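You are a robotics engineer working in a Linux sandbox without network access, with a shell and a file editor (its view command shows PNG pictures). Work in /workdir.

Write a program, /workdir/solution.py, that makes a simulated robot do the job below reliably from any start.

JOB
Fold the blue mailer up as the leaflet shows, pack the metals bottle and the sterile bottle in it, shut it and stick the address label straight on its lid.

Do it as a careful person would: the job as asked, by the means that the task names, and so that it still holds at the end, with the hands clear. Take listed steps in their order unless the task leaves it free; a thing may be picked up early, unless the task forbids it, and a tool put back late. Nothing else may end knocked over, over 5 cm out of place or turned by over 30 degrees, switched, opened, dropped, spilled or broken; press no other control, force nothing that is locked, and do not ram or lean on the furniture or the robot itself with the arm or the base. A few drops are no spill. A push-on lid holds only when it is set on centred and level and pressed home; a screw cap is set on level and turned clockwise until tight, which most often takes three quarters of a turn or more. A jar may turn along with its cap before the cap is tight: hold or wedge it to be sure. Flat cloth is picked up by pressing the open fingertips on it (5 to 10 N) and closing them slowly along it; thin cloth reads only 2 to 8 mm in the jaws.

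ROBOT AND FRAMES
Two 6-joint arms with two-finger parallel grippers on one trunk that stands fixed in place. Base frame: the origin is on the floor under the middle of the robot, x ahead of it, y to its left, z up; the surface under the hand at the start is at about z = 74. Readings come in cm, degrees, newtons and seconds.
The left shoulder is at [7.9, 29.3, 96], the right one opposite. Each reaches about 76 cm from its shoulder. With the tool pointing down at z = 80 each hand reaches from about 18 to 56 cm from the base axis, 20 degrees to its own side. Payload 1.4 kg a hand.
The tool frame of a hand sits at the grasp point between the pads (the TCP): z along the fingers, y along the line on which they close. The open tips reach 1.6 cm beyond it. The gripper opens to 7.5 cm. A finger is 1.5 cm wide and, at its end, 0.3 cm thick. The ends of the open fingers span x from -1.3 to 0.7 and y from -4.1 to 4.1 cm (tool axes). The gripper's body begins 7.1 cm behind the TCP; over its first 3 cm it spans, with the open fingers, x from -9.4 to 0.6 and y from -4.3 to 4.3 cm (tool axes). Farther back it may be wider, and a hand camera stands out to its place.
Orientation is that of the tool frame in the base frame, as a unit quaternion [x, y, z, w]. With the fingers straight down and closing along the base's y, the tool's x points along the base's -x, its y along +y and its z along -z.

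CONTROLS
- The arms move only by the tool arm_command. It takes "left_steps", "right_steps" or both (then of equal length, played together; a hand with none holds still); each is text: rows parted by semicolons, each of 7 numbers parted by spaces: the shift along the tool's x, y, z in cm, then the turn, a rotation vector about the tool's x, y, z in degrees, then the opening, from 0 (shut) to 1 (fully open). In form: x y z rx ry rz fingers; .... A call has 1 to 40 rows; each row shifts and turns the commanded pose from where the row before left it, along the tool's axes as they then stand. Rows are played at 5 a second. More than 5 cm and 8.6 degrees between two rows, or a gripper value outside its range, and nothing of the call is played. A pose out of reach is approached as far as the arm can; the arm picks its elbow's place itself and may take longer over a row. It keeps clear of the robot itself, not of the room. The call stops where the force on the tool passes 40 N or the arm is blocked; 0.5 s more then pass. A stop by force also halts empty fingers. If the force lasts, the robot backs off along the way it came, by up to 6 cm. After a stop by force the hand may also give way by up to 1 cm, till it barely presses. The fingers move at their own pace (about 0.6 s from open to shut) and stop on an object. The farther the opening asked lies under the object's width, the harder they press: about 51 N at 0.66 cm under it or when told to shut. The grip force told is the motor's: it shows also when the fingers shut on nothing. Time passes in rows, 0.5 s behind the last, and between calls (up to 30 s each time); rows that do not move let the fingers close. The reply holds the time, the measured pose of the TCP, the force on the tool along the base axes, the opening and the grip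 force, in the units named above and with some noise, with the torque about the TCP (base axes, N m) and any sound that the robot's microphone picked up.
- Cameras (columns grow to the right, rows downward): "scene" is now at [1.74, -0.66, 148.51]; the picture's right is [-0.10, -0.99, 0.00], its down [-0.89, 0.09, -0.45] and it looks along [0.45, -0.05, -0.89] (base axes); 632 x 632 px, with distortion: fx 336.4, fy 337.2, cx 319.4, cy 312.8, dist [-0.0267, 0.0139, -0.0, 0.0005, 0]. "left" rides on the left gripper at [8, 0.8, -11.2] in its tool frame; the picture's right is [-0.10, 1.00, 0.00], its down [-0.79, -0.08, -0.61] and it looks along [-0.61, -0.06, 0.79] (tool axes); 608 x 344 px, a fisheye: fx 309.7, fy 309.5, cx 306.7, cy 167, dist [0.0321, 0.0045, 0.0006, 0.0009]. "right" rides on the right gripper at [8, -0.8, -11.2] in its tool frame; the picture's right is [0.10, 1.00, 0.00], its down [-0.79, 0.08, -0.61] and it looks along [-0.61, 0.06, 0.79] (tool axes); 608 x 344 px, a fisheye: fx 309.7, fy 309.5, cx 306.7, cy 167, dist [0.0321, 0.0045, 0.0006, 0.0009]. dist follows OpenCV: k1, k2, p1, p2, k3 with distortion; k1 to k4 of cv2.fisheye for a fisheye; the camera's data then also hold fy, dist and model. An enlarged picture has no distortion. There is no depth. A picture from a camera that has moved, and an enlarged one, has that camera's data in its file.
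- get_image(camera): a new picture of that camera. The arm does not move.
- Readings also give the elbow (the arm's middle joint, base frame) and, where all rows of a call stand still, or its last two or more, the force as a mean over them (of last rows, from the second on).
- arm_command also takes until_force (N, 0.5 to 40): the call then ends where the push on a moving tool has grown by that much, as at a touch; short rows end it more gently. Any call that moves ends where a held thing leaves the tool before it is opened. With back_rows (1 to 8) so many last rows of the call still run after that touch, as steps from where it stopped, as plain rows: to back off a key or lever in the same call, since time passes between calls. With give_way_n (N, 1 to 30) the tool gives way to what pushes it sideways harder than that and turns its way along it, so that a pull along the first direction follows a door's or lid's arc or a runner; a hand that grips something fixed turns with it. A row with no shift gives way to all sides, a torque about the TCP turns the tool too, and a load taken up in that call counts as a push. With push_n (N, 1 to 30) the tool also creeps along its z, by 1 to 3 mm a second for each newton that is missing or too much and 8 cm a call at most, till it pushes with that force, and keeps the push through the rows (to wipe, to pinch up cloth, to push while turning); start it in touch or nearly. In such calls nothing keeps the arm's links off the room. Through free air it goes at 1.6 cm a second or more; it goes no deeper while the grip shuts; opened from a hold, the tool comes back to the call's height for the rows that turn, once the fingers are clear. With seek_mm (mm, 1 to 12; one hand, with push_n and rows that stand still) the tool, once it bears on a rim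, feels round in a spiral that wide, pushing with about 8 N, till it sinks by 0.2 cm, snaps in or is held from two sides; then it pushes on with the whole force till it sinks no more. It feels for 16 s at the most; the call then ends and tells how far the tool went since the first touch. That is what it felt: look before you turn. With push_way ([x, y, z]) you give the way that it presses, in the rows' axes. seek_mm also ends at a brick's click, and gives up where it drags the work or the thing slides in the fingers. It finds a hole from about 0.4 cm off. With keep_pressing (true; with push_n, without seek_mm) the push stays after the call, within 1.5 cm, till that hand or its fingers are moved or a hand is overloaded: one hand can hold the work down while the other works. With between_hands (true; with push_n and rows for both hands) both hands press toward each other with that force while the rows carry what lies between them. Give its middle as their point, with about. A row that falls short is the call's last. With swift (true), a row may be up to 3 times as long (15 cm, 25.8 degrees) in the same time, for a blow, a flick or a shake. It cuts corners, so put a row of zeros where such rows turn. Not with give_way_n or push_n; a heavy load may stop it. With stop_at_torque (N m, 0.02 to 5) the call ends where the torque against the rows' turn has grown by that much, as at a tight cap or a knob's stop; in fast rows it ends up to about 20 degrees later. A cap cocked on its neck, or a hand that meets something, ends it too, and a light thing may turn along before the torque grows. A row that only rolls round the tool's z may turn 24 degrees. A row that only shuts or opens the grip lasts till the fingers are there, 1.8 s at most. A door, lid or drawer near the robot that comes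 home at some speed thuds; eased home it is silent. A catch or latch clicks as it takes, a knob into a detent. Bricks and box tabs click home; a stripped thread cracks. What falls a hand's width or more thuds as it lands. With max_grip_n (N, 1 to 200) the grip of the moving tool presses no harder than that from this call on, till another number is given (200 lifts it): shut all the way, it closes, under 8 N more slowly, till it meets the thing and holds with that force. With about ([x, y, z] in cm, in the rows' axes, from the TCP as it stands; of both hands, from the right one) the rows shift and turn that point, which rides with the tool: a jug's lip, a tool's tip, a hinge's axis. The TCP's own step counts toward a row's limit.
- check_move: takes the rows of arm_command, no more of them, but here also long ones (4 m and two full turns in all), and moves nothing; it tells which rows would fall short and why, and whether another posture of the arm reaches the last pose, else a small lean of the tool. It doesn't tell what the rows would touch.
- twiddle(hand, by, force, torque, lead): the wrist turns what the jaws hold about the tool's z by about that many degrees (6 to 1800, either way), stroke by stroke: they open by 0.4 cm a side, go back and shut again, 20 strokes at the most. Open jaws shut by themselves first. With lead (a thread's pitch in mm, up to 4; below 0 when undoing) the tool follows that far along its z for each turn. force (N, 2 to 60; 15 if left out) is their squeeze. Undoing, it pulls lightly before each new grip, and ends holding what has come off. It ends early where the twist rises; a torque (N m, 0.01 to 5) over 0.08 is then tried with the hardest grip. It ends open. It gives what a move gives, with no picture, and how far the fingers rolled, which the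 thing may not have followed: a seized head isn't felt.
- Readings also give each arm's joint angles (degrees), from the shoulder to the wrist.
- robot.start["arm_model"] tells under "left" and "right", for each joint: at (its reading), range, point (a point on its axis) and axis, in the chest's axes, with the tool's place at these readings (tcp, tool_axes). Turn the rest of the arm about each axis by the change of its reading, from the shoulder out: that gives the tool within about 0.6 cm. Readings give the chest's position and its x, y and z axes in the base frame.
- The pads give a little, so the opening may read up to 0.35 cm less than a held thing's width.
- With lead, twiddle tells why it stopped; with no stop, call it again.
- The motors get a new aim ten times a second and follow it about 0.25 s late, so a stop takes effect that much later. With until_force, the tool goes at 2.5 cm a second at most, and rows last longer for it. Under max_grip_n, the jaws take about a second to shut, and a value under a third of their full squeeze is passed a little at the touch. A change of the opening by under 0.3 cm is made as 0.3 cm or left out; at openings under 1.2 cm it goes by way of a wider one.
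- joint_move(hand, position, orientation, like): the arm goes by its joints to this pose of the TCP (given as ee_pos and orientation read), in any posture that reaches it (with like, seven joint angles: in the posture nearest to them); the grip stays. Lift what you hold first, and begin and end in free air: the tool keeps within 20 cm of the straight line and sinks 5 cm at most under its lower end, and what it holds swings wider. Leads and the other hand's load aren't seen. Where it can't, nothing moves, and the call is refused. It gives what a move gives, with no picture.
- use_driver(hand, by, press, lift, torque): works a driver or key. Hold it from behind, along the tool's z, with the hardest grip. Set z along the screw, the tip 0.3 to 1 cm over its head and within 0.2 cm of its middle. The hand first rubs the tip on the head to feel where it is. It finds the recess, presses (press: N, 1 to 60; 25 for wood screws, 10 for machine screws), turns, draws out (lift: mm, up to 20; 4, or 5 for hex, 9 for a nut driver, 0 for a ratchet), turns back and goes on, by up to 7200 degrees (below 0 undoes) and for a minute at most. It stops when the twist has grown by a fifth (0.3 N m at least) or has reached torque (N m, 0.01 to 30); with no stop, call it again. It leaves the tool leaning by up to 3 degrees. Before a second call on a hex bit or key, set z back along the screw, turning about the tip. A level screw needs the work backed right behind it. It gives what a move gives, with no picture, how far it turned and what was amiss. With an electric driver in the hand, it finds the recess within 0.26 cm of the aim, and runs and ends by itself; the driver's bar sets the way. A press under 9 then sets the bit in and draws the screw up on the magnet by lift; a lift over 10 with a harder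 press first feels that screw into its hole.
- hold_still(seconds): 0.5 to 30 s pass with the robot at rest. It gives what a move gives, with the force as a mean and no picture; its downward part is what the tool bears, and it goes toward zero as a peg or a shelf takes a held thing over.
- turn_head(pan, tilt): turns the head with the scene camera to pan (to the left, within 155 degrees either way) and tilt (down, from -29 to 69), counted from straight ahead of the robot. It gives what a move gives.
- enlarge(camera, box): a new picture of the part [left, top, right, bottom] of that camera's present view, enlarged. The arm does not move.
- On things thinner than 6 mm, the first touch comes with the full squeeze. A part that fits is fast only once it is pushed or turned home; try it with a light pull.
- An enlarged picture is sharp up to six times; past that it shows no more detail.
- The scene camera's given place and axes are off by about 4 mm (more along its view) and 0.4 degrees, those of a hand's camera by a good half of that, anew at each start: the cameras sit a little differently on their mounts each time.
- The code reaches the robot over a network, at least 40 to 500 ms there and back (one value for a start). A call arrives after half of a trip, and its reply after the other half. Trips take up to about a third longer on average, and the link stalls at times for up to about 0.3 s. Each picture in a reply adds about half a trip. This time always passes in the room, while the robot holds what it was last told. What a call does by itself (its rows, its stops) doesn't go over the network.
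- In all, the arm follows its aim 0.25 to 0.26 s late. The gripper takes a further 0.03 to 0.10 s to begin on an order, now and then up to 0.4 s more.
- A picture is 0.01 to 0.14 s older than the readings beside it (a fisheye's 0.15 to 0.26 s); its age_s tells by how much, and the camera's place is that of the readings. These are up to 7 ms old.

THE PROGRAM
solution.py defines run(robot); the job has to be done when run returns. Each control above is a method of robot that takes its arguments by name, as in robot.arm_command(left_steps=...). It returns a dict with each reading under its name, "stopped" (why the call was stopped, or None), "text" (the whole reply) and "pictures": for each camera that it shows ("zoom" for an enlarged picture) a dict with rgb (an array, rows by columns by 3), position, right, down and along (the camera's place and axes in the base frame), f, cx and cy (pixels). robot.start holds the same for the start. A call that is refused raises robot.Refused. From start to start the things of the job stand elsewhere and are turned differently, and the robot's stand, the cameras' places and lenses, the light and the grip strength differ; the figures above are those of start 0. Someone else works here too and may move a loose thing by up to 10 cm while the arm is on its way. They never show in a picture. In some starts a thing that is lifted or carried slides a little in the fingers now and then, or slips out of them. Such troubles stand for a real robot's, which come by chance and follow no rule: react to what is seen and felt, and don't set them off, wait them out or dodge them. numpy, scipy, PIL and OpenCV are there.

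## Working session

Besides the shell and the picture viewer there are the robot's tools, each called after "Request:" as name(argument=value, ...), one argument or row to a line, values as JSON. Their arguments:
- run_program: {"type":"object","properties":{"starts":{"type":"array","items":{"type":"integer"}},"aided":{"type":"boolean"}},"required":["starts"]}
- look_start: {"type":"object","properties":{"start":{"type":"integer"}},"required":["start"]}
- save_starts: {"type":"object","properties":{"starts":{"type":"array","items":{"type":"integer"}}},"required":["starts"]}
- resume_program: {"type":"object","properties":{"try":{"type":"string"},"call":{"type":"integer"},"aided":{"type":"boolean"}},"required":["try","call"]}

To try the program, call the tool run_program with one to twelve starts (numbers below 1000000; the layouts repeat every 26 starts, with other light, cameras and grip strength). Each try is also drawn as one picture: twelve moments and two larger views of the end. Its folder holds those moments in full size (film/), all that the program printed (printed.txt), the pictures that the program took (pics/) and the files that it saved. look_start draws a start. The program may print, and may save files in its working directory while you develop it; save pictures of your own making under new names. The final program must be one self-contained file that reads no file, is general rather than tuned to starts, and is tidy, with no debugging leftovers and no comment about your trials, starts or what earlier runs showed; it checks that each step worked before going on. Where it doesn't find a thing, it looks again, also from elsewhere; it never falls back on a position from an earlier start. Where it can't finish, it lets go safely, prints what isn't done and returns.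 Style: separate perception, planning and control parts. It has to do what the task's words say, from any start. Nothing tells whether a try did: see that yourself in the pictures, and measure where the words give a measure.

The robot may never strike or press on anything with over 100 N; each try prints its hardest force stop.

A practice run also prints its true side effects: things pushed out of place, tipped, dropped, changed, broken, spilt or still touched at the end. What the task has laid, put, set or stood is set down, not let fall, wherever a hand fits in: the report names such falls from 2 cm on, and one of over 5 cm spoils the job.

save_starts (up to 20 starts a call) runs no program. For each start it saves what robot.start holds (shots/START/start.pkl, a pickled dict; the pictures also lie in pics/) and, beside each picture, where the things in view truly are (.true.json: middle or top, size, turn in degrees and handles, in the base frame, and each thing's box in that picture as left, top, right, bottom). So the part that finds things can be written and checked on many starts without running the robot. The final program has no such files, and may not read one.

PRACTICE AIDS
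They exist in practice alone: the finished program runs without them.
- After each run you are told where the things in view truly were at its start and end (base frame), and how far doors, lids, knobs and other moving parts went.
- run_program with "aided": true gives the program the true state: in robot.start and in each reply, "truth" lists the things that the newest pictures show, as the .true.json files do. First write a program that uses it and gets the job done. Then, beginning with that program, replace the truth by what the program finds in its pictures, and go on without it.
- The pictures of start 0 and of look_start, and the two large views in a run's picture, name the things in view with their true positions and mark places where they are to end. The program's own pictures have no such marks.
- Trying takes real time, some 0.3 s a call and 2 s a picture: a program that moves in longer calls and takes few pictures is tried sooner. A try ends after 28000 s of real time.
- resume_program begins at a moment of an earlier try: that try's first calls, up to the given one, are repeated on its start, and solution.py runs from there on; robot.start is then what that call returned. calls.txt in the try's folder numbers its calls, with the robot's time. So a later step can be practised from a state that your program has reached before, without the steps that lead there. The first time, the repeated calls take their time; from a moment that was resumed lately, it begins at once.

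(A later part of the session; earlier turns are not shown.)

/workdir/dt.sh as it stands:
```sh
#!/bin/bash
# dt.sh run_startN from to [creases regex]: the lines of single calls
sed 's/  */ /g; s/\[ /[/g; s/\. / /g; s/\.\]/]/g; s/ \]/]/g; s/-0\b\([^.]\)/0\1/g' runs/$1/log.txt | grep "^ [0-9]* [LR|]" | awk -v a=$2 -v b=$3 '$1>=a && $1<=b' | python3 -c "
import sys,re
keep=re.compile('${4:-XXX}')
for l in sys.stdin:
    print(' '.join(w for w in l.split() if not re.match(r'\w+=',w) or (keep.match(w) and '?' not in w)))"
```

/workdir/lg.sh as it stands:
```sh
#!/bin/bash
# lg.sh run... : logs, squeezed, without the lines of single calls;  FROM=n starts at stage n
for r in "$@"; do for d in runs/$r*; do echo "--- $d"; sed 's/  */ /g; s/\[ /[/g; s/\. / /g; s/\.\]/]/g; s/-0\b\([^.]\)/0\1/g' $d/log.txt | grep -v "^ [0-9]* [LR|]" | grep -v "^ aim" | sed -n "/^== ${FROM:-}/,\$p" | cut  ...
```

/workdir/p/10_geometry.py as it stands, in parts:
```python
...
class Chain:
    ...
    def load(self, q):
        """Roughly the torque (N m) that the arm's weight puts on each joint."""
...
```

Request:
run_program(
  starts=[0,13],
  aided=true,
)

```text
start 0: the program ran to its end; ended at 1540 s after 790 calls; force stops 1, the hardest at 40 N; side effects: none; picture: runs/117_start0/film.png
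truly, at the start (base frame, cm): blue mailer middle [49.7, -5.7, 74.1], turned 129.0 degrees; metals bottle middle [36.6, 24.2, 75.7], turned 110.0 degrees; blue mailer inside top [49.4, -6.0, 74.2], turned 129.0 degrees; sterile bottle middle [46.5, 24.4, 75.7], turned -51.0 degrees; address label middle [41.4, -35.8, 81.5], turned -98.0 degrees; blue mailer right inner wall middle [38.6, 7.9, 74.1], turned to 0.0 degrees (shut 90.0, open 0.0); blue mailer tuck flap middle [31.9, -20.1, 74.1], turned to -0.0 degrees (shut 90.0, open 0.0); blue mailer right wall top middle [40.3, 5.8, 74.1], turned to 0.0 degrees (shut 90.0, open 0.0); blue mailer right lid wing middle [30.8, -7.4, 74.1], turned to 0.0 degrees (shut 90.0, open 0.0); blue mailer lid middle [37.6, -15.5, 74.1], turned to -0.0 degrees (shut 90.0, open 0.0); blue mailer right outer wall middle [42.1, 3.7, 74.1], turned to 0.0 degrees (shut 90.0, open 0.0); blue mailer right front ear middle [48.3, 8.1, 74.1], turned to -0.0 degrees (shut 90.0, open 0.0); blue mailer back wall middle [43.6, -10.7, 74.1], turned to -0.0 degrees (shut 90.0, open 0.0); blue mailer right back ear middle [36.4, -1.5, 74.1], turned to 0.0 degrees (shut 90.0, open 0.0); blue mailer left lid wing middle [44.1, -23.8, 74.1], turned to 0.0 degrees (shut 90.0, open 0.0); blue mailer left back ear middle [51.0, -19.6, 74.1], turned to 0.0 degrees (shut 90.0, open 0.0)
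truly, at the end (base frame, cm): blue mailer middle [36.1, 0.3, 74.1], turned -73.0 degrees; metals bottle middle [34.7, 2.5, 75.9], turned 108.0 degrees; sterile bottle middle [37.0, -3.1, 75.9], turned -72.0 degrees; address label middle [37.1, -1.9, 82.7], turned -76.0 degrees; blue mailer right lid wing middle [38.3, -8.0, 80.6], turned to 95.1 degrees (shut 90.0, open 0.0); blue mailer right wall top middle [38.8, -8.7, 79.1], turned to 84.5 degrees (shut 90.0, open 0.0); label feeder middle [45.6, -36.3, 77.7], turned -98.0 degrees; blue mailer right front ear middle [36.0, -9.6, 76.4], turned to 89.5 degrees (shut 90.0, open 0.0); blue mailer right outer wall middle [38.9, -8.9, 76.6], turned to 89.5 degrees (shut 90.0, open 0.0); blue mailer right inner wall middle [38.7, -8.4, 76.7], turned to 94.7 degrees (shut 90.0, open 0.0); blue mailer left wall top middle [33.3, 9.2, 79.1], turned to 94.4 degrees (shut 90.0, open 0.0); blue mailer left lid wing middle [33.4, 8.1, 80.6], turned to 103.1 degrees (shut 90.0, open 0.0); blue mailer left outer wall middle [33.3, 9.4, 76.6], turned to 89.5 degrees (shut 90.0, open 0.0); blue mailer tuck flap middle [30.7, -1.4, 84.8], turned to 37.5 degrees (shut 90.0, open 0.0); blue mailer left inner wall middle [33.4, 8.9, 76.6], turned to 84.7 degrees (shut 90.0, open 0.0); blue mailer left front ear middle [30.5, 8.3, 76.4], turned to 89.5 degrees (shut 90.0, open 0.0)
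truly, parts that move: blue mailer right inner wall turns from 90 (shut) to 0 (open) degrees: 0 at the start, 0 to 125.4 on the way, 94.7 at the end; blue mailer tuck flap turns from 90 (shut) to 0 (open) degrees: -0 at the start, -1.3 to 104.6 on the way, 37.5 at the end; blue mailer right wall top turns from 90 (shut) to 0 (open) degrees: 0 at the start, 0 to 87.5 on the way, 84.5 at the end; blue mailer right lid wing turns from 90 (shut) to 0 (open) degrees: 0 at the start, 0 to 172 on the way, 95.1 at the end; blue mailer lid turns from 90 (shut) to 0 (open) degrees: -0 at the start, -3.6 to 87.6 on the way, 54.7 at the end; blue mailer right outer wall turns from 90 (shut) to 0 (open) degrees: 0 at the start, 0 to 90.6 on the way, 89.5 at the end; blue mailer right front ear turns from 90 (shut) to 0 (open) degrees: -0 at the start, -9.2 to 154.8 on the way, 89.5 at the end; blue mailer back wall turns from 90 (shut) to 0 (open) degrees: -0 at the start, -0.8 to 158.1 on the way, 91.2 at the end
GAVE UP 9 sticking the label on #790 the label is not seen straight on the lid

start 13: the program ran to its end; ended at 1199 s after 620 calls; force stops 2, the hardest at 40 N; side effects: none; picture: runs/117_start13/film.png
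truly, at the start (base frame, cm): blue mailer middle [38.0, -8.0, 74.1], turned -113.0 degrees; metals bottle middle [52.8, 17.8, 75.7], turned 162.0 degrees; blue mailer inside top [38.4, -8.1, 74.2], turned -113.0 degrees; sterile bottle middle [41.1, 19.8, 75.7], turned 123.0 degrees; address label middle [41.7, -36.9, 81.5], turned -80.0 degrees; blue mailer right outer wall middle [33.2, -19.1, 74.1], turned to 0.0 degrees (shut 90.0, open 0.0); blue mailer right wall top middle [32.2, -21.6, 74.1], turned to 0.0 degrees (shut 90.0, open 0.0); blue mailer right inner wall middle [31.1, -24.1, 74.1], turned to 0.0 degrees (shut 90.0, open 0.0); blue mailer right back ear middle [40.4, -21.7, 74.1], turned to 0.0 degrees (shut 90.0, open 0.0); blue mailer right front ear middle [26.4, -15.6, 74.1], turned to -0.0 degrees (shut 90.0, open 0.0); blue mailer back wall middle [45.2, -11.1, 74.1], turned to -0.0 degrees (shut 90.0, open 0.0); blue mailer front wall middle [30.9, -4.9, 74.1], turned to 0.0 degrees (shut 90.0, open 0.0); blue mailer right lid wing middle [48.2, -23.9, 74.1], turned to 0.0 degrees (shut 90.0, open 0.0); label feeder middle [46.0, -36.1, 77.7], turned -80.0 degrees; blue mailer lid middle [52.3, -14.1, 74.1], turned to -0.0 degrees (shut 90.0, open 0.0); blue mailer left outer wall middle [42.8, 3.1, 74.1], turned to 0.0 degrees (shut 90.0, open 0.0)
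truly, at the end (base frame, cm): blue mailer middle [40.8, 5.1, 74.1], turned -90.0 degrees; metals bottle middle [47.9, 51.7, 75.7], turned -90.0 degrees; blue mailer inside top [41.2, 5.1, 74.2], turned -90.0 degrees; sterile bottle middle [33.3, 51.3, 75.7], turned 93.0 degrees; address label middle [41.7, -36.9, 81.5], turned -80.0 degrees; label feeder middle [46.0, -36.1, 77.7], turned -80.0 degrees; blue mailer left lid wing middle [44.2, 13.4, 84.5], turned to 103.6 degrees (shut 90.0, open 0.0); blue mailer left wall top middle [40.7, 14.4, 79.1], turned to 93.8 degrees (shut 90.0, open 0.0)
truly, parts that move: blue mailer right outer wall turns from 90 (shut) to 0 (open) degrees: 0 at the start, -0.1 to 90.6 on the way, 89.5 at the end; blue mailer right wall top turns from 90 (shut) to 0 (open) degrees: 0 at the start, 0 to 86.5 on the way, 83.9 at the end; blue mailer right inner wall turns from 90 (shut) to 0 (open) degrees: 0 at the start, 0 to 125.4 on the way, 95.2 at the end; blue mailer right back ear turns from 90 (shut) to 0 (open) degrees: 0 at the start, -29.5 to 147.6 on the way, 89.5 at the end; blue mailer right front ear turns from 90 (shut) to 0 (open) degrees: -0 at the start, -35 to 159.4 on the way, 89.5 at the end; blue mailer back wall turns from 90 (shut) to 0 (open) degrees: -0 at the start, -0.1 to 154.4 on the way, 90.3 at the end; blue mailer front wall turns from 90 (shut) to 0 (open) degrees: 0 at the start, 0 to 151.6 on the way, 90 at the end; blue mailer right lid wing turns from 90 (shut) to 0 (open) degrees: 0 at the start, 0 to 172 on the way, 93 at the end
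GAVE UP 7 packing the bottles #620 the metals bottle is not in the mailer
```

```bash
cd /workdir && ./lg.sh 117
```

```text
--- runs/117_start0
== 0 finding the things
 look#9 (48.9 -6.3 128)d[-0.8 -0.6]-1 ov0.97 
 label#10 exp [40.2 -36 260 ] 7.5 seen [40.3 -36 262 ] true [41.4, -35.8, 81.5] -98.0 0 on box [-18.2 25.4 7.5] 133
 find#10 label [40 -36 262] d [-1.1 -0.2] 0
 find#11 metals [36 24 109] d [-0.8 -0.6] -1
 find#12 sterile [46 24 -51] d [-0.7 -0.5] 0
 done #12 t0 cpu4
== 1 laying the blank square
 slide#12-22 16/21 -> [42 0 -116]
 look#25 (42.3 1.2 -139)d[-0.7 -0.4]-1 ov0.97 
 slide#25-34 9/9 -> [42 -2 -78]
 look#37 (39.8 -0.3 -89)d[-0.8 -0.5]-1 ov0.96 
 done #37 t0 cpu6
== 2 checking the arms against the blank
 look#40 (39.8 -0.3 -89)d[-0.8 -0.5]-1 ov0.96 
 calibrate#41-69 left 0.48 [1.2 -0.7 1.3 -0.2 3.3 -3.5] [0 -1.1 -0.3]
 look#71 (40.0 -0.3 -89)d[-0.6 -0.5]-1 ov0.98 
 calibrate#71-99 right 0.37 [-0.7 -0.7 0.7 -2.3 0 -3.8] [-1.7 -0.1 -0.3]
 look#101 (40.0 -0.3 -89)d[-0.6 -0.5]-1 ov0.98 
 done #101 t0 cpu9
== 3 raising the front and back walls
 slide#101-109 3/3 -> [42 -2 -89]
 look#112 (41.6 -1.8 -88)d[-0.5 -0.5]-1 ov0.98 
 prise#112-121 left 25
 look#123 (41.9 -1.7 -87)d[-0.5 -0.6]0 ov0.98 front=8?
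 carry#123-135 metals left (15, 180, 0, 0) -> [45 52 90]
 find#140 metals [45 52 94] d [-0.3 -0.6] 3
 carry#140-152 sterile left (15, 0, 0, 0) -> [51 44 -90]
 find#156 sterile [51 44 -92] d [-0.2 -0.6] -2
 slide#156-164 7/7 -> [42 10 -87]
 look#167 (42.0 6.6 -90)d[-0.5 -0.5]0 ov0.98 
 STOP 173 stopped in row 17 (left hand): the held thing left the tool; the commanded pose is now the measured one
 prise#167-177 left 37
 look#180 (42.2 6.7 -90)d[-0.5 -0.5]0 ov0.98 front=14?
 prise#180-189 left 36
 look#191 (42.2 5.9 -90)d[-0.5 -0.5]0 ov0.98 LBE=11
 prise#191-200 left 42
 look#202 (42.3 5.9 -91)d[-0.5 -0.5]-1 ov0.98 LBE=19
 STOP 208 stopped in row 22 (left hand): the arm was blocked; the commanded pose is now the measured one
 prise#202-211 left 49
 look#213 (40.6 6.2 -91)d[-0.6 -0.5]0 ov0.98 base=0 back=20?
 push_round#219-237 right back 0.0
 look#241 (40.7 6.4 -90)d[-0.4 -0.5]0 ov0.98 back=49? lid=0? LBE=25(30) RBE=0(5) RW=21?
 slide#241-249 3/3 -> [44 6 -90]
 look#251 (43.6 6.1 -90)d[-0.4 -0.5]0 ov0.98 
 push_round#262-275 right front 0.1
 look#279 (43.6 6.0 -90)d[-0.4 -0.5]0 ov0.97 front=55?(60) LFE=0 RFE=0
 push_round#285-307 right front 0.0
 look#311 (43.7 6.0 -90)d[-0.4 -0.5]0 ov0.96 front=84?(92)
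 tow#311-318 left -> [41 6 -90]
 look#320 (40.4 6.1 -90)d[-0.4 -0.5]0 ov0.98 
 push_round#326-343 right back 0.0
 look#347 (40.3 6.1 -90)d[-0.5 -0.5]0 ov0.96 back=91? lid=0? LBE=-20? LW=-1 RBE=-22? RW=15
 done #347 t0 cpu26
== 4 turning the ears in
 push_round#353-366 left back ear 0.0
 push_round#366-380 left front ear 0.0
 look#384 (40.3 6.1 -90)d[-0.5 -0.5]0 ov0.97 front=76? back=80? LFE=77(72) LBE=71?
 tow#384-391 left -> [43 6 -90]
 look#393 (41.9 6.1 -91)d[-0.5 -0.5]-1 ov0.97 
 push_round#399-413 right back ear 0.0
 push_round#413-428 right front ear 0.0
 look#432 (41.9 6.1 -91)d[-0.5 -0.6]-1 ov0.97 front=75? back=77? RFE=82 RBE=77?(82)
 done #432 t0 cpu7
== 5 rolling the side walls
 tow#432-439 left -> [39 10 -91]
 look#442 (38.4 9.9 -91)d[-0.5 -0.5]0 ov0.97 
 SOUND 472 heard: click, click
 lock_side#466-474 right clicks 2
 look#476 (37.7 10.9 -92)d[-0.4 -0.4]-1 ov0.97 RO=89 RT=86(0) RI=94(0)
 STOP 501 stopped in row 6 (left hand): the held thing left the tool; the commanded pose is now the measured one
 SOUND 506 heard: click, click
 STOP 507 stopped in row 2 (left hand): the force on the tool passed its limit at 40 N (the readings are from after the 
 !lock_side#503-507: stopped in row 2 (left hand): the force on the tool passed its limit at 40 N (th
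 look#512 (37.1 11.2 -90)d[-0.5 -0.5]0 ov0.97 LFE=90(79) LBE=90(79) LO=90 LT=95(19) LI=85(68)
 done #512 t0 cpu8
== 6 folding the wings and the tuck flap
 tow#512-519 left -> [40 6 -90]
 look#522 (40.4 5.7 -89)d[-0.5 -0.5]0 ov0.97 
 push_round#526-535 left tuck 0.0
 look#563 (42.3 4.5 -89)d[-0.6 -0.6]-1 ov0.97 LW=104(109) RW=78(84)
 look#596 (44.4 3.6 -89)d[-0.5 -0.5]+0 ov0.96 lid=1?(12) LW=104(108) RW=96(102)
 push_round#613-622 left tuck 0.0
 look#639 (47.4 2.4 -76)d[-0.6 -0.5]0 ov0.97 lid=1? LW=104(110) RW=102
 done #639 t0 cpu16
== 7 packing the bottles
 find#644 metals [45 52 94] d [-0.3 -0.6] 3
 find#645 sterile [51 44 -92] d [-0.2 -0.6] -2
 tow#645-652 left -> [47 2 -90]
 look#655 (48.1 2.3 -89)d[-0.5 -0.6]-1 ov0.95 
 carry#655-667 sterile left (40, 0, 0, 0) -> [48 -1 -89]
 find#672 metals [45 52 94] d [-0.3 -0.6] 3
 find#673 sterile [48 -1 -89] d [-0.4 -0.6] -1
 look#674 (48.1 2.3 -89)d[-0.5 -0.6]-1 ov0.97 
 carry#674-686 metals left (40, 180, 0, 0) -> [48 5 91]
 find#690 metals [47 5 93] d [-0.5 -0.5] -1
 find#691 sterile [48 -1 -89] d [-0.4 -0.6] -1
 look#692 (48.1 2.3 -89)d[-0.6 -0.6]-1 ov0.96 
 done #692 t0 cpu8
== 8 shutting the lid
 tow#692-699 left -> [47 2 -89]
 look#702 (47.6 1.8 -88)d[-0.5 -0.6]-1 ov0.97 RW=95(106)
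 RESET 703 left [-0.2 1.1 -1 3 0.5 -2.3]
 shut#702-734 right
 look#737 (41.1 0.5 -56)d[-0.6 -0.6]0 ov0.94 tuck=37(90) LW=103(92)
 is_shut True
 done #738 t0 cpu4
== 9 sticking the label on
 label#743 exp [40.8 -36.5 260 ] 7.5 seen [40.5 -36.4 262 ] true [41.4, -35.8, 81.5] -98.0 0 on box [30.4 -20.9 7.5] -42
 find#743 label [41 -36 262] d [-0.9 -0.6] 0
 slide#743-752 6/6 -> [41 1 -90]
 look#755 (40.7 0.8 -79)d[-0.6 -0.5]0 ov0.96 LW=103(92)
 take_label#755-762 (np.float64(-10.0), np.float64(45.0))
 label#764 exp [40.5 -36.4 262 ] 7.5 seen None true [41.7, 0.4, 85.2] -78.0 27 on box [1 0.2 11.2] 1
 label#767 exp [41.2 -1.2 -79.4] 10.4 seen [40.8 -0.4 -78.6] true [41.5, 0.1, 84.0] -78.0 29 on box [1.2 0 10 ] 1
 label#769 exp [41.2 -1.2 -79.4] 10.4 seen [40.3 -1.1 -78.9] true [41.6, -0.3, 84.3] -79.0 26 on box [1.6 0 10.3] 0
 RESET 781 right [-0.7 -3.5 3.5 -0.1 0 -0.6]
 look#789 (35.4 -0.2 -74)d[-0.7 -0.5]-1 ov0.96 lid=55(103) tuck=38(90) LW=103(92)
 label#790 exp [36 -2.1 -73.5] 5.1 seen None true [37.1, -1.9, 82.7] -76.0 34 on box [2.4 0.3 8.7] -3
GAVE UP the label is not seen straight on the lid
--- runs/117_start13
== 0 finding the things
 look#9 (37.4 -7.6 -114)d[-0.6 0.4]-1 ov0.98 
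 label#10 exp [40.8 -36.5 280 ] 7.5 seen [40.9 -36.6 279.5] true [41.7, -36.9, 81.5] -80.0 0 on box [25.2 14.7 7.5] 33
 find#10 label [41 -37 279] d [-0.8 0.3] -1
 find#11 metals [52 18 161] d [-0.8 0.1] -1
 find#12 sterile [40 20 123] d [-0.8 0.3] 0
 done #12 t0 cpu4
== 1 laying the blank square
 carry#12-24 metals left (15, 0, 0, 0) -> [45 52 -90]
 find#28 metals [45 52 -91] d [-0.2 0.4] -4
 carry#28-40 sterile left (15, 180, 0, 0) -> [33 52 90]
 find#44 sterile [33 52 94] d [-0.5 0.3] 1
 slide#44-53 9/9 -> [40 4 -81]
 look#56 (40.7 1.5 -103)d[-0.6 0.3]+0 ov0.97 
 slide#56-65 4/4 -> [40 4 -85]
 look#68 (41.4 3.8 -97)d[-0.6 0.3]0 ov0.98 
 slide#68-77 3/3 -> [40 4 -87]
 look#80 (40.3 4.0 -92)d[-0.6 0.4]0 ov0.97 
 done #80 t0 cpu9
== 2 checking the arms against the blank
 look#83 (40.3 4.0 -92)d[-0.6 0.4]0 ov0.97 
 calibrate#84-112 left 0.57 [0.3 -1 2.1 -0.4 0.9 2.7] [0.1 0.3 -0.1]
 look#114 (40.1 3.9 -92)d[-0.8 0.3]0 ov0.98 
 calibrate#114-142 right 0.56 [-0.8 -0.7 1.2 -2.5 -2.1 3.7] [-1.6 -0.5 -0.3]
 look#144 (40.1 3.9 -92)d[-0.8 0.3]0 ov0.98 
 done #144 t0 cpu8
== 3 raising the front and back walls
 prise#144-153 left 25
 look#156 (40.0 3.9 -92)d[-0.7 0.3]0 ov0.98 front=4?
 prise#156-165 left 37
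 look#167 (40.1 4.1 -93)d[-0.8 0.3]-1 ov0.98 front=14?
 prise#167-176 left 36
 look#178 (40.2 3.7 -92)d[-0.7 0.2]0 ov0.98 LBE=12
 prise#178-187 left 49
 look#189 (39.1 3.5 -93)d[-0.8 0.3]-1 ov0.98 back=18?
 STOP 201 stopped in row 4 (left hand): the force on the tool passed its limit at 40 N (the readings are from after the 
 !push_round#195-202: stopped in row 4 (left hand): the force on the tool passed its limit at 40 N (th
 RESET 209 right [0.5 0 -2.4 3 0.1 0.4]
 look#211 (38.4 4.8 -91)d[-1 0.3]0 ov0.97 LBE=16 RBE=0 RW=2?
 push_round#217-235 right back 0.0
 look#239 (38.5 4.9 -90)d[-0.7 0.3]0 ov0.98 back=55? LBE=12? RBE=0 RW=22
 slide#239-247 4/4 -> [44 4 -90]
 look#249 (43.2 4.3 -90)d[-0.7 0.3]0 ov0.96 
 push_round#260-282 right front 0.2
 look#286 (43.3 4.4 -90)d[-0.8 0.3]-1 ov0.96 front=90?(97) LFE=-15 RFE=-15
 tow#286-293 right -> [41 4 -90]
 look#295 (41.2 3.8 -90)d[-0.8 0.2]0 ov0.98 
 push_round#301-315 right back 0.0
 look#319 (41.1 3.8 -91)d[-0.8 0.3]-1 ov0.97 back=88? LBE=-11? LW=0 RBE=-13? RW=16
 done #319 t0 cpu21
== 4 turning the ears in
 push_round#325-338 left back ear 0.0
 push_round#338-352 left front ear 0.0
 look#356 (41.2 3.8 -91)d[-0.7 0.2]-1 ov0.97 front=82? back=77? LFE=79 LBE=73?
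 push_round#362-376 right back ear 0.0
 push_round#376-391 right front ear 0.0
 look#395 (41.2 3.8 -91)d[-0.7 0.2]-1 ov0.97 front=81? back=74? RFE=84(78) RBE=77?(83)
 done #395 t0 cpu6
== 5 rolling the side walls
 tow#395-402 left -> [41 12 -91]
 look#405 (40.4 12.0 -91)d[-0.7 0.3]0 ov0.97 
 STOP 436 stopped in row 2 (right hand): the force on the tool passed its limit at 40 N (the readings are from after the
 SOUND 436 heard: click, click
 !lock_side#429-436: stopped in row 2 (right hand): the force on the tool passed its limit at 40 N (t
 RESET 440 right [1.7 0.8 -2.4 3.1 3 -0.3]
 look#442 (39.6 12.7 -91)d[-0.8 0.3]0 ov0.97 RO=89 RT=84(0) RI=95(0)
 SOUND 470 heard: click, click
 lock_side#467-472 left clicks 2
 look#474 (39.0 12.7 -89)d[-0.7 0.2]0 ov0.97 LFE=90(78) LO=90 LT=94(18) LI=86(68)
 done #474 t0 cpu8
== 6 folding the wings and the tuck flap
 tow#474-481 right -> [39 6 -89]
 look#484 (38.8 6.0 -89)d[-0.7 0.2]0 ov0.97 
 push_round#488-498 left tuck 0.0
 look#524 (40.0 5.3 -90)d[-0.8 0.2]+0 ov0.98 LW=104(108) RW=93
 done #524 t0 cpu6
== 7 packing the bottles
 find#529 metals [44 52 -91] d [-0.4 0.3] -4
 find#530 sterile [33 52 98] d [-0.6 0.4] 5
 carry#530-542 metals left (15, 0, 0, 0) -> [45 52 -90]
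 find#546 metals [45 52 -93] d [-0.4 0.3] -3
 find#547 sterile [33 52 98] d [-0.6 0.4] 5
 look#548 (40.0 5.3 -90)d[-0.8 0.2]+0 ov0.98 
 carry#548-560 metals left (15, 0, 0, 0) -> [45 52 -90]
 find#564 metals [45 52 -94] d [-0.4 0.3] -5
 find#565 sterile [33 52 98] d [-0.6 0.4] 5
 look#566 (40.1 5.3 -90)d[-0.7 0.2]+0 ov0.98 
 carry#566-578 metals left (15, 0, 0, 0) -> [45 52 -90]
 find#582 metals [46 52 -95] d [-0.4 0.3] -5
 find#583 sterile [33 52 98] d [-0.6 0.4] 5
 look#584 (40.1 5.3 -90)d[-0.7 0.2]+0 ov0.98 
 carry#584-596 metals left (15, 0, 0, 0) -> [45 52 -90]
 find#600 metals [45 52 -94] d [-0.4 0.4] -5
 find#601 sterile [33 52 98] d [-0.6 0.4] 5
 look#602 (40.1 5.3 -90)d[-0.7 0.2]+0 ov0.98 
 carry#602-614 metals left (15, 0, 0, 0) -> [45 52 -90]
 find#618 metals [48 52 -94] d [-0.4 0.3] -4
 find#619 sterile [33 52 98] d [-0.6 0.4] 5
 look#620 (40.0 5.3 -90)d[-0.8 0.2]+0 ov0.97 
GAVE UP the metals bottle is not in the mailer
```

```bash
cd /workdir && ./dt.sh 117_start0 462 474 'R[IOT]'; ./dt.sh 117_start0 497 510 'L[IOT]'; echo; ./dt.sh 117_start13 426 440 'R[IOT]'; ./dt.sh 117_start13 464 472 'L[IOT]'
```

```text
462 L[-5.2 -6 2.9]4.5/0 <27 F[1 1 -4] R[8.9 -1.6 2]2.5/0 <12 F[3 -1 2] | [-0.3 -0.4] 2 RI=101 RO=89 RT=52
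463 L[-5.2 -5.9 9.7]4.5/0 <27 F[-1 -1 -3] R[8.9 -1.7 2]2.5/1 <12 F[3 -2 2] | [-0.3 -0.5] 2 RI=101 RO=89 RT=52
464 R[8.9 -1.7 1.9]2.5/0 <12 F[2 -2 1] | [-0.2 -0.5] 2 RI=101 RO=89 RT=52
465 R[9.6 -1.6 1.6]1.4/2 <-4 F[4 -3 2] | [-0.1 -0.4] 2 RI=116 RO=90 RT=55
466 R[9.6 -1.6 1.7]0.7/25 <-4 F[3 -1 3] | [-0.4 -0.3] 1 RI=123 RO=90 RT=56
467 R[8.9 -1.2 2]0.5/51 <1 F[-3 2 11] | [-0.7 -0.4] 1 RI=125 RO=90 RT=54
468 R[8.4 -0.9 2.1]0.9/51 <-8 F[6 -2 12] | [-1.4 0] 1 RI=114 RO=91 RT=66
469 R[8.5 -0.9 2.3]1.2/50 <-13 F[6 -2 13] | [-1.4 0] 1 RI=107 RO=91 RT=73
470 R[8.6 -0.9 2.2]1.5/51 <-18 F[7 -1 13] | [-1.4 0] 1 RI=101 RO=91 RT=79
471 R[8.7 -1 2.4]1.9/51 <-23 F[8 -3 15] | [-1.5 0] 1 RI=96 RO=91 RT=84
472 R[8.7 -1 2.6]2.2/51 <-28 F[8 -3 16] | [-1.5 0] 1 RI=93 RO=91 RT=88
473 R[8.8 -1 2.7]3.4/0 <-27 F[0 0 -3] | [-0.9 -0.2] 1 RI=94 RO=89 RT=86
474 R[5.5 -4.6 8.8]3.4/0 <-26 F[8 -3 -1] | [-1.4 -0.4] 0 RI=94 RO=89 RT=86
497 L[-8.2 -1.1 2.5]2.4/1 <15 F[0 0 -2] R[4.9 -4.8 3.1]0.1/51 <27 F[4 -1 12] | [0.4 0.7] -2 LI=47 LO=90 LT=104
498 L[-8.4 -1.1 2.4]2.4/0 <14 F[0 1 -1] R[5.2 -4.9 2.8]4.5/0 <27 F[-1 0 -3] | [-0.2 0.6] -3 LI=43 LO=90 LT=103
499 L[-8.4 -1.1 2.4]2.4/1 <14 F[-1 1 -1] R[5 -5 9.8]4.5/0 <27 F[0 1 -2] | [-0.2 0.6] -3 LI=43 LO=90 LT=103
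500 L[-8.5 -1.1 2.4]2.4/0 <14 F[0 1 -1] | [-0.3 0.6] -3 LI=43 LO=90 LT=103
501 L[-7.9 -1 2.4]1.4/37 <3 F[0 0 1] | [0.6 0.8] -2 LI=69 LO=89 LT=95
502 L[-7.9 -1 2.3]1.3/37 <1 F[-2 -5 5] | [0.7 0.8] -2 LI=76 LO=90 LT=89
503 L[-8.4 -0.8 2.3]0.6/46 <-1 F[-1 -3 5] | [0.5 1.4] 0 LI=108 LO=90 LT=73
504 L[-8.4 -0.3 2.6]0.6/46 <2 F[3 2 12] | [0.5 1.3] 0 LI=108 LO=90 LT=72
505 L[-8.3 -0.3 2.5]0.9/50 <-9 F[0 -1 15] | [0.5 1.3] -1 LI=95 LO=90 LT=85
506 L[-8.4 -0.3 2.5]1.1/51 <-14 F[0 -2 18] | [0.5 1.3] -1 LI=85 LO=90 LT=96
507 L[-11.6 -3.2 1.1]3.4/0 <-22 F[1 -1 2] | [-1.8 -0.9] 2 LI=85 LO=90 LT=95
508 L[-10.9 -2.7 1]3.4/0 <-20 F[-1 -1 0] | [-1.4 -0.6] 2 LI=85 LO=90 LT=95
509 L[-10 -1.8 1.2]4.9/0 <-18 F[1 1 -1] | [-0.8 -0.1] 2 LI=85 LO=90 LT=95
510 L[-9.3 -4.3 7.1]4.9/0 <-18 F[-1 0 -3] | [-0.8 -0.1] 2 LI=85 LO=90 LT=95

426 L[-5.3 -6 9.5]4.5/0 <27 F[0 0 -2] R[8.4 -1.2 2.4]2.3/1 <14 F[2 -1 4] | [-0.3 0] 1 RI=108 RO=89 RT=44
427 R[8.6 -1.4 2.1]2.3/0 <13 F[2 -1 3] | [0 -0.1] 1 RI=108 RO=89 RT=47
428 R[9.2 -1.5 1.6]1.5/3 <-3 F[3 -2 3] | [0.2 -0.2] 1 RI=117 RO=90 RT=52
429 R[9.3 -1.5 1.6]0.6/36 <-3 F[5 -3 4] | [-0.1 -0.2] 1 RI=124 RO=90 RT=55
430 R[8.7 -1.1 2]0.5/33 <1 F[-4 1 10] | [-0.3 -0.1] 1 RI=125 RO=90 RT=54
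431 R[8.2 -1 2.3]0.9/50 <-8 F[5 -3 13] | [-0.7 0.1] 0 RI=118 RO=91 RT=62
432 R[8.3 -1 2.6]1.2/50 <-13 F[8 -3 14] | [-0.8 0.2] 0 RI=112 RO=91 RT=69
433 R[8.3 -1 2.7]1.5/51 <-17 F[7 -4 15] | [-0.9 0.2] 0 RI=105 RO=91 RT=76
434 R[8.2 -1 3]1.7/50 <-22 F[7 -4 17] | [-1.1 0.2] 0 RI=99 RO=91 RT=81
435 R[8.1 -0.9 3.2]1.9/50 <-26 F[7 -2 17] | [-1.2 0.3] 0 RI=94 RO=91 RT=86
436 R[10.2 -1.9 0.9]3.4/0 <-32 F[1 0 2] | [-0.3 0] 1 RI=95 RO=90 RT=84
437 R[8.8 -1.4 1.8]3.4/0 <-28 F[-5 3 -1] | [-0.3 -0.1] 1 RI=95 RO=89 RT=84
438 R[7.6 -1.3 2.3]4.9/0 <-25 F[-4 2 -2] | [-0.4 -0.1] 1 RI=95 RO=89 RT=84
439 R[6.2 -2.3 8.7]4.9/0 <-22 F[-2 1 -2] | [-0.4 0] 0 RI=95 RO=89 RT=84
440 | [-0.4 0] 0 RI=95 RO=89 RT=84
464 L[-8.7 -1.3 2.2]2.5/0 <13 F[0 1 0] R[4.9 -5.1 9.9]4.5/0 <28 F[-2 0 -2] | [0.2 0.4] -2 LI=46 LO=90 LT=102
465 L[-8.7 -1.4 2.2]2.5/0 <13 F[0 1 0] | [0.2 0.4] -2 LI=46 LO=90 LT=102
466 L[-8.9 -1.5 2]1.7/11 <-1 F[-2 -4 4] | [0.4 0.3] -2 LI=59 LO=90 LT=102
467 L[-9.2 -1.2 2.1]0.6/43 <-3 F[-1 -2 5] | [0.6 0.9] 0 LI=109 LO=90 LT=71
468 L[-8.9 -0.7 2.3]0.6/42 <1 F[1 -2 19] | [0.6 0.9] 0 LI=110 LO=90 LT=70
469 L[-8.9 -0.8 2.3]0.9/50 <-9 F[-2 -1 16] | [0.6 0.9] 0 LI=96 LO=90 LT=85
470 L[-9 -0.8 2.3]1.2/50 <-14 F[-4 -3 18] | [0.6 0.9] 0 LI=85 LO=90 LT=96
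471 L[-8.9 -1 2.2]3.4/0 <-14 F[0 -1 -2] | [0 0.1] 2 LI=86 LO=90 LT=94
472 L[-7.4 -4.7 8.9]3.4/0 <-14 F[-1 1 -2] | [0.2 0.1] 2 LI=86 LO=90 LT=94
```

```bash
cd /workdir && ./dt.sh 117_start0 702 735 'lid|tuck|.W|back|front'; sed -n '/^BACKSTOP_APPROACH/,$p' p/30_planning.py
```

```text
703 L[-9.9 9.6 6.2]4.8/0 <62 F[-1 -1 1] | [-0.6 0.5] 1 back=90 front=90 LW=103 RW=95 tuck=48
706 L[-1.7 5.8 3.4]4.8/0 <59 F[1 8 -2] | [-0.4 0.1] 2 back=90 front=90 LW=103 tuck=48
707 L[-1.8 6.3 2.9]4.9/0 <60 F[3 4 16] | [-0.4 0] 2 back=90 front=90 LW=103
708 L[-1.7 6.3 2.9]4.9/0 <60 F[0 1 15] | [-0.4 0] 2 back=90 front=90 LW=103
709 L[-1.6 6.2 2.9]4.9/0 <59 F[0 2 14] | [-0.4 0] 2 back=90 front=90 LW=103
710 L[-1.6 6.2 2.9]4.9/0 <58 F[0 0 15] | [-0.4 0] 2 back=90 front=90 LW=103 tuck=48
711 L[-1.6 6.2 2.9]4.9/0 <58 F[0 -1 15] | [-0.4 0] 2 back=90 front=90 LW=103 tuck=48
712 L[-1.6 6.2 2.9]4.9/0 <58 F[0 0 15] R[-3.8 2.3 15.6]4.9/0 <30 F[4 -4 1] | [-0.4 -1.4] 7 back=92 front=90 LW=103 lid=16 tuck=50
713 L[-1.6 6.3 2.9]4.9/0 <58 F[0 -1 15] R[-3.9 -1.1 13.9]4.9/0 <29 F[4 -3 2] | [-0.8 -2.2] 10 back=92 LW=103 lid=33 RW=95 tuck=49
714 L[-1.6 6.3 2.9]4.9/0 <58 F[0 -1 15] R[-4.6 -2 12.1]4.9/0 <30 F[5 -9 0] | [-1.8 -1.4] 7 back=92 front=90 LW=103 lid=47 tuck=49
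715 L[-1.6 6.3 2.9]4.9/0 <58 F[0 0 15] R[-4.3 -2.1 10.6]4.6/0 <30 F[-4 7 1] | [-1.4 0] 6 back=92 front=90 LW=103 lid=59 tuck=49
716 L[-1.6 6.3 2.9]5.0/0 <58 F[0 0 15] R[-4.3 -2.7 9.4]4.6/0 <30 F[-4 5 2] | [-1.5 0.1] 5 back=92 front=90 LW=103 lid=68 tuck=49
717 L[-1.6 6.3 2.9]5.0/0 <58 F[0 0 16] R[-4.4 -1.4 9.6]4.0/0 <33 F[-3 5 0] | [-1.4 0.1] 5 back=92 front=90 LW=103 lid=66 tuck=49
718 L[-1.6 6.3 2.9]5.0/0 <58 F[0 0 16] R[-4.5 -1.7 9.5]4.0/0 <33 F[-4 6 0] | [-1.4 -0.1] 6 back=92 front=90 LW=103 lid=66 tuck=49
719 L[-1.6 6.3 2.9]5.0/0 <58 F[0 0 15] R[-4.5 -2 9.4]4.0/0 <32 F[-3 5 0] | [-1.5 -0.2] 7 back=92 front=90 LW=103 lid=67 tuck=49
720 L[-1.6 6.3 2.9]5.0/0 <58 F[0 -1 15] R[-4.3 -2.6 9.1]4.0/0 <32 F[-2 4 0] | [-1.5 -0.7] 9 back=92 front=90 LW=103 lid=69 tuck=49
721 L[-1.6 6.3 2.9]5.0/0 <58 F[0 0 15] R[-4.1 -3.7 8.1]4.0/0 <32 F[-4 6 0] | [-1.4 -1.4] 12 back=92 front=90 LW=103 lid=76 tuck=49
722 L[-1.6 6.3 2.9]5.0/0 <58 F[0 0 15] R[-4.3 -1.6 8.6]3.7/0 <37 F[0 0 3] | [-1.3 -0.8] 9 back=92 front=90 LW=103 lid=70 tuck=48
723 L[-1.6 6.3 2.9]5.0/0 <58 F[0 -1 15] R[-4.3 -1.6 8.6]3.7/0 <37 F[0 1 3] | [-1.3 -0.8] 9 back=92 front=90 LW=103 lid=69 tuck=48
724 L[-1.6 6.3 2.9]5.0/0 <58 F[0 -1 15] R[-4.3 -2.3 8]3.7/0 <36 F[1 1 2] | [-1.3 -1.2] 10 back=92 front=90 LW=103 lid=74 tuck=48
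725 L[-1.6 6.3 2.9]5.0/0 <58 F[-1 0 14] R[-4.4 -2.7 7.7]3.7/0 <36 F[0 1 2] | [-1.4 -1.5] 11 back=92 front=90 LW=103 lid=77 tuck=48
726 L[-1.6 6.3 2.9]5.0/0 <58 F[0 0 15] R[-4.2 -3.7 6.8]3.7/0 <36 F[0 1 3] | [-1.2 -2.3] 13 back=92 front=90 LW=103 lid=85 tuck=48
727 L[-1.6 6.3 2.9]5.0/0 <58 F[-1 -2 16] R[-4.3 -3.4 6.9]3.7/0 <33 F[2 -4 1] | [-1.3 -2.3] 13 back=92 front=90 LW=103 lid=84 tuck=48
728 L[-1.6 6.3 2.9]5.0/0 <58 F[0 0 15] R[-4.4 -4 7]5.2/0 <32 F[3 -4 1] | [-1.6 -3.4] 17 back=92 front=90 LW=103 lid=84 tuck=47
729 L[-1.6 6.3 2.9]5.0/0 <58 F[0 -1 15] R[-4.3 -4.7 6.4]5.5/0 <31 F[3 -4 2] | [-1.6 -4.2] 19 back=92 front=90 LW=103 lid=87 tuck=47
730 L[-1.6 6.3 2.9]5.0/0 <58 F[0 -1 15] R[-4.3 -4.6 6.2]5.5/0 <30 F[4 -4 4] | [-1.6 -4.2] 19 back=92 front=90 LW=103 lid=87 tuck=46
731 L[-1.7 6.3 2.9]5.0/0 <58 F[1 3 15] R[-4.4 -4.6 6.1]5.5/0 <31 F[3 -5 7] | [-1.6 -4.2] 19 back=92 front=90 LW=103 lid=87 tuck=42
732 L[-1.7 6.3 2.8]5.0/0 <58 F[0 3 15] R[-4.5 -4.4 6.4]5.5/0 <31 F[1 3 17] | [-1.6 -4.2] 19 back=92 front=91 LW=103 lid=87 tuck=35
733 L[-1.6 6.3 2.9]5.0/0 <58 F[0 1 15] R[-4.2 -5.2 11]5.5/0 <30 F[0 0 -3] | [-1.5 -4.5] 21 back=91 front=91 LW=103 lid=54 tuck=37
734 L[-9.1 9.3 5.8]5.1/0 <58 F[1 -5 1] R[-4.3 -5.3 11.1]5.5/0 <30 F[0 0 -2] | [-1.5 -4.5] 21 back=91 front=91 LW=103 lid=54 RW=95 tuck=37
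735 R[-4.3 -5.3 11.2]5.5/0 <30 F[0 1 -3] | [-1.5 -4.5] 21 back=91 front=91 LW=103 lid=54 RW=95 tuck=37
BACKSTOP_APPROACH = [(8, 3, 3), (0, 1, 1.2), (0, 0, 1)]


def backstop(mailer, hand):
    """Open jaws flat against the back wall, with the lower fingertip standing on the table."""
    return by_finger(mailer, (SIDE[hand] * 3.5, 6.0, 0.25), attitude(hand, 60), 5, -Z)


class Shutting:
    """One finger leads the tuck flap in behind the front wall; the other follows on the lid and presses it home."""

    ALONG = 4.3
    LEAN = 30

    def __init__(self, mailer, hand):
        self.mailer, self.hand, self.u = mailer, hand, -SIDE[hand] * self.ALONG

    def _state(self, lid, tuck):
        return self.mailer.folded({'lid': lid + 90 - self.mailer.angles['back'], 'tuck': tuck})

    def _axes(self, tilt):
        return attitude(self.hand, self.LEAN, tilt, 90)

    def leading(self):
        first, start = self.mailer.angles['tuck'], min(45, self.mailer.angles['lid'] - 8)
        keys = np.array([(start, first), (max(start, 25), first), (max(start, 42), first + 4), (51, max(first + 4, 80)),
                         (56, 96), (61, 110), (65, 114), (70, 112)])
        aims = []
        for step in np.linspace(0, 7, 22):
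            lid, tuck = (np.interp(step, range(8), column) for column in keys.T)
            state = self._state(lid, tuck)
            front, rear = state.on('tuck', self.u, 23.4, -0.25), state.on('lid', self.u, 18.0, -0.5)
            axes = self._axes(max(np.interp(lid, (0, 50), (20, -5)), angle_about(X, Y, rear - front)))
            push = (crease_stiffness('tuck') * (tuck - first) / 2.8 * 0.8 * state.normal('tuck')
                    + max(0, lid) / 80 * state.normal('lid'))
            aims.append(by_finger(self.mailer, front, axes, np.linalg.norm(rear - front), -Y, push))
        return aims

    def pressing(self):
        keys = [(70, 30, 3.6, 1.5), (71, 22, 5.2, 1), (76, 15, 5.5, 1.5), (83, 10, 5.5, 2), (90, 8, 5.5, 3), (91, 8, 5.5, 8)]
        return [by_finger(self.mailer, self._state(lid, 90).on('lid', self.u, 18.0, -0.4), self._axes(tilt), gap, Y, -force * Z)
                for lid, tilt, gap, force in keys]

    def needs(self):
        other = OTHER[self.hand]
        stop = backstop(self.mailer, other)
        return {self.hand: self.leading()[::5] + self.pressing()[-1:], other: [stop, *shifted(self.mailer, other, stop, [(5, 2, 2)])]}


# ---- Bottles and label ----

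def bottle_grip(bottle, hand, lean, end=0.0, askew=0.0, tilt=0.0):
    """Open jaws about a lying bottle, leaning toward one of its ends; they may be askew and tilted across it."""
    axes = rot(Z, end + askew) @ rot(Y, tilt) @ attitude(hand, 0, lean)
    return bottle.aim(np.array([0, 0.3 if end else -0.7, 2.1 + 2.5 * abs(sin(tilt))]) + TIP * axes[:, 2], axes, 7.0)


class Carry:
    """How a hand takes a bottle to a goal: the grip, and the bottle's places on the way as shifts from the goal."""

    def __init__(self, hand, grip, goal, way):
        self.hand, self.grip, self.goal, self.way = hand, grip, goal, way

    def taking(self, bottle):
        aim = bottle_grip(bottle, self.hand, *self.grip)
        return [aim.but(-9 * aim.axes[:, 2]), aim.but(2 * Z - 2.5 * aim.axes[:, 2]), aim]

    def setting(self):
        lean, end, _, tilt = self.grip
        aim = bottle_grip(self.goal, self.hand, lean, end).but(2.5 * abs(sin(tilt)) * Z, gap=0)
        return [aim.but(shift) for shift in self.way]


def plan_carry(chain, hand, bottle, goals, leans, balls):
    """The plainest grip with which a bottle can be taken to the first possible of some goals; None if there is none.

    Each goal is a frame for the bottle with the shifts that lead to it.
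    """
    grips = sorted(itertools.product(leans, (0, 180), (0, -15, 15, -30, 30), (0, -12, 12, -24, 24)),
                   key=lambda grip: abs(grip[0] - leans[0]) / 3 + abs(grip[2]) + 2 * abs(grip[3]))

    def in_reach(aims):
        return all(room(chain, aim) > 8 for aim in aims)

    for grip in grips:
        taking = Carry(hand, grip, None, None).taking(bottle)
        if in_reach(taking) and all(clearance(chain, hand, aim, balls) > 0.6 for aim in taking):
            for goal, way in goals:
                carry = Carry(hand, grip, goal, way)
                if in_reach(carry.setting()):
                    return carry
    return None


def spots_aside(hand, bottle, bench, others, card):
    """Goals for a bottle that are out of the way of some points of card, the best first."""
    spots = grid(np.arange(max(33, bench.edge + 7), 56, 3), -SIDE[hand] * np.arange(40, 53, 4), [TABLE])
    spots = [spot for spot in spots if distance([spot], others) > 7 and cdist([spot], card).min() > 7]
    spots.sort(key=lambda spot: abs(spot[0] - 44) / 2 - abs(spot[1]) + 0.1 * np.linalg.norm(spot - bottle.origin))
    return [(Frame(*spot[:2], yaw), [4.3 * Z, 0.8 * Z, 0 * Z]) for spot in spots[:6] for yaw in (-90, 90, -60, 120, -120, 60)]


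def spots_inside(mailer, hand, u):
    """Goals for a bottle in the mailer, either way round; the way leads over the side wall, before the lid's wing."""
    side = SIDE[hand]
    way = [(side * 20 - u, -5, 4.3), (side * 15 - u, -5, 6.6), (0, -4.6, 6.6), (0, -0.9, 6.2), (0, 0, 2), (0, 0, CARD)]
    return [(Frame(*mailer.world((u, v, 0))[:2], mailer.yaw + turn), [mailer.way(*shift) for shift in way])
            for v, turn in ((0.3, 0), (0, 180))]


def is_inside(mailer, bottle):
    u, v, _ = mailer.local(bottle.origin)
    return mailer.angles['front'] > 70 and abs(u) < 8 and abs(v) < 4


ASIDE_LEANS = (15, 0, 30, 45)
PACKING_LEANS = (40, 34)
SLOT = 2.9


def packing_needs(mailer, hand):
    return [aim for u in (-SLOT, SLOT)
            for aim in Carry(hand, (PACKING_LEANS[0], 0, 0, 0), *spots_inside(mailer, hand, u)[0]).setting()[2::3]]


class LabelGrip:
    """A pinch on the label's free end by its faces, with the hand's camera on its outer side.

    The jaws lie in a plane through that end, which rises toward the hand by the pitch and is twisted about the
    label's length. In this plane the fingers are turned by the heading.
    """

    DEPTH = 1.4
    DROOP = 6.0

    def __init__(self, hand, heading, pitch, twist=0.0):
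        side = SIDE[hand]
        self.hand, self.heading, self.pitch = hand, heading, pitch
        self.along = rot(X, -pitch) @ Y
        self.axes = (rot(X, -pitch) @ rot(Y, side * twist) @ rot(Z, side * heading)
                     @ np.column_stack([side * X, -side * Z, Y]))

    def at(self, frame, place, gap=0.0):
        """The aim that has the lower fingertip at a place; the frame's v runs along the label from its free end."""
        return by_finger(frame, np.asarray(place, float) - 0.15 * self.along, self.axes, gap, -Z)

    def taking(self, label):
        under = np.array([0, -4, FEEDER_TOP]) + self.DEPTH * self.along
        held = np.array([0, -1.65, FEEDER_TOP]) - (2.35 - self.DEPTH) * self.along
        return [self.at(label, under - (0, 3, 0.1), 3.6), self.at(label, under - (0, 0.1, 0.1), 3.6),
                self.at(label, (under + held) / 2 + (0, 0, 0.1), 1.7), self.at(label, held)]

    def peeling(self, label):
        return [self.at(label, (0, self.DEPTH - 4 + 0.45 * rise, FEEDER_TOP + rise)) for rise in (1, 6, 9)]

    def hovering(self, place):
        """Where the label's middle hangs at the first aim for laying it: its frame, its height and its slope."""
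        slope = self.pitch + self.DROOP
        middle = np.array([0, 4, LID_TOP + 4]) - (8 - self.DEPTH) * self.along + (4 - self.DEPTH) * rot(X, -slope) @ Y
        return Frame(*place.world(middle)[:2], place.yaw), middle[2], slope

    def laying(self, place):
        """Aims that set the label's far edge on the lid and then lower the held end."""
        edge, free = np.array([0, 4, LID_TOP]), 8 - self.DEPTH
        touch = edge - free * self.along
        down = [edge - free * rot(X, -slope) @ Y + (0, 0.005 * (self.pitch - slope), 0) for slope in np.linspace(self.pitch, 5, 5)[1:]]
        return [self.at(place, point) for point in [touch + 4 * Z, touch + 0.6 * Z, touch, *down]]


def label_grip(chain, hand, label):
    """The plainest grip with which a hand can take the label off its feeder."""
    def cost(angles):
        grip = LabelGrip(hand, *angles)
        aims = grip.taking(label)[:2] + grip.peeling(label)[-1:]
        strain = max(0, 10 - min(room(chain, aim) for aim in aims))
        return strain ** 2 + np.linalg.norm((np.array(angles) - (-10, 35, 0)) * (1, 0.6, 1.5))

    return LabelGrip(hand, *min(grid(range(-40, 31, 5), range(15, 61, 5), range(-20, 31, 5)), key=cost))


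def label_place(mailer):
    return Frame(*mailer.world(LABEL_PLACE * X)[:2], mailer.yaw)


def laying_needs(mailer, grip):
    other = OTHER[grip.hand]
    return {grip.hand: grip.laying(label_place(mailer))[::3], other: [on_label(mailer, other, v) for v in (3.2, -3.2)]}


LABEL_APPROACH = [(2, 1, 7), (0, 0, 1)]


def on_label(mailer, hand, v):
    """Nearly shut fingertips on the middle line of the label's place."""
    axes = attitude(hand, 22, 0, 90)
    return mailer.aim((LABEL_PLACE, v, LID_TOP + standoff(axes, Z)), axes, 0.6)
```

```bash
cd /workdir && grep -n "def lid_is_down" -A 22 p/20_perception.py; grep -n "^def attitude" -A 10 p/10_geometry.py; grep -n "PANELS = \|^def _panels\|^CARD\|^LID_TOP" -A 3 p/10_geometry.py | head -40; ls runs/117_start0/pics | tail -32 | tr '\n' ' '; python3 - <<'E'
import pickle,cv2,numpy as np
ims=[pickle.load(open(f'/workdir/runs/117_start0/look{n:04d}.pkl','rb'))['pic']['rgb'] for n in (563,702,737)]
cv2.imwrite('/workdir/v.png',np.hstack([cv2.resize(i,(600,600))[100:500,100:500] for i in ims])[:,:,::-1])
E
```

```text
260:def lid_is_down(view, mailer):
261-    """Whether the lid covers the box as one even face, with the front wall's cut edge in view before it."""
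262-    face, rim = (view.project(mailer.world(grid(np.linspace(-8, 8, 33), vs, [LID_TOP])))
263-                 for vs in (np.linspace(-4.4, 4.4, 45), np.linspace(-5.9, -4.9, 11)))
264-    shade, blue = np.log(view.sample(view.brightness, face, 0) + 8), view.sample(view.blueness, face, 0)
265-    uneven = (np.abs(shade - np.median(shade)) > 0.3) | (blue < View.BLUE)
266-    least_blue = view.sample(view.blueness, rim, 0).reshape(33, -1).min(1)
267-    return uneven.mean() < 0.03 and np.median(least_blue) < np.median(blue) - 0.07
268-
269-
270-class Sighting:
271-    """A hand camera's picture of the flat blank, with the state of the arm that held the camera."""
272-
273-    def __init__(self, view, arm):
274-        self.view, self.hand, self.chain = view, arm.hand, arm.chain
275-        self.q, self.sense, self.load = arm.q.copy(), arm.sense.copy(), arm.chain.load(arm.q)
276-        (tcp, axes), (position, camera) = arm.reading, view.given
277-        self.mount = (position - tcp) @ axes, axes.T @ camera
278-        self.rim = None
279-
280-    def camera(self, errors):
281-        tcp, axes = self.chain.pose(self.q + errors.slack(self.load, self.sense))
282-        return tcp + errors.base + axes @ (self.mount[0] + errors.shift), axes @ errors.turn @ self.mount[1]
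72:def attitude(hand, inward=0.0, forward=0.0, roll=0.0):
73-    """Tool axes in (u, v, w), mirrored for the two hands.
74-
75-    With all angles zero the fingers point down, the jaws close along u and the camera faces the robot. Roll
76-    turns the camera to the hand's outer side; then the fingers swing toward the middle and toward the lid.
77-    """
78-    side = SIDE[hand]
79-    down = np.column_stack([-Y, -X, -Z])
80-    return rot(X, forward) @ rot(Y, side * inward) @ rot(Z, side * roll) @ down
81-
82-
144:PANELS = _panel_table()
145-FLAT_PICTURE = _flat_picture()
146-SCATTER = {name: _scatter(panel[3]) for name, panel in PANELS.items()}
147:CARD = 0.16
148-BOTTLE = 3.4
149-FEEDER_TOP = 7.5
150:LID_TOP = 5.1
151-LABEL_PLACE = 2.0
152-FACING = -90.0
153-
761_zoom.json 761_zoom.png 764_zoom.json 764_zoom.png 797_zoom.json 797_zoom.png 798_zoom.json 798_zoom.png 802_scene.json 802_scene.png 803_zoom.json 803_zoom.png 806_zoom.json 806_zoom.png 815_zoom.json 815_zoom.png 818_right.json 818_right.png 824_zoom.json 824_zoom.png 825_zoom.json 825_zoom.png 827_zoom.json 827_zoom.png 829_zoom.json 829_zoom.png 833_zoom.json 833_zoom.png 850_zoom.json 850_zoom.png 851_zoom.json 851_zoom.png 
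```

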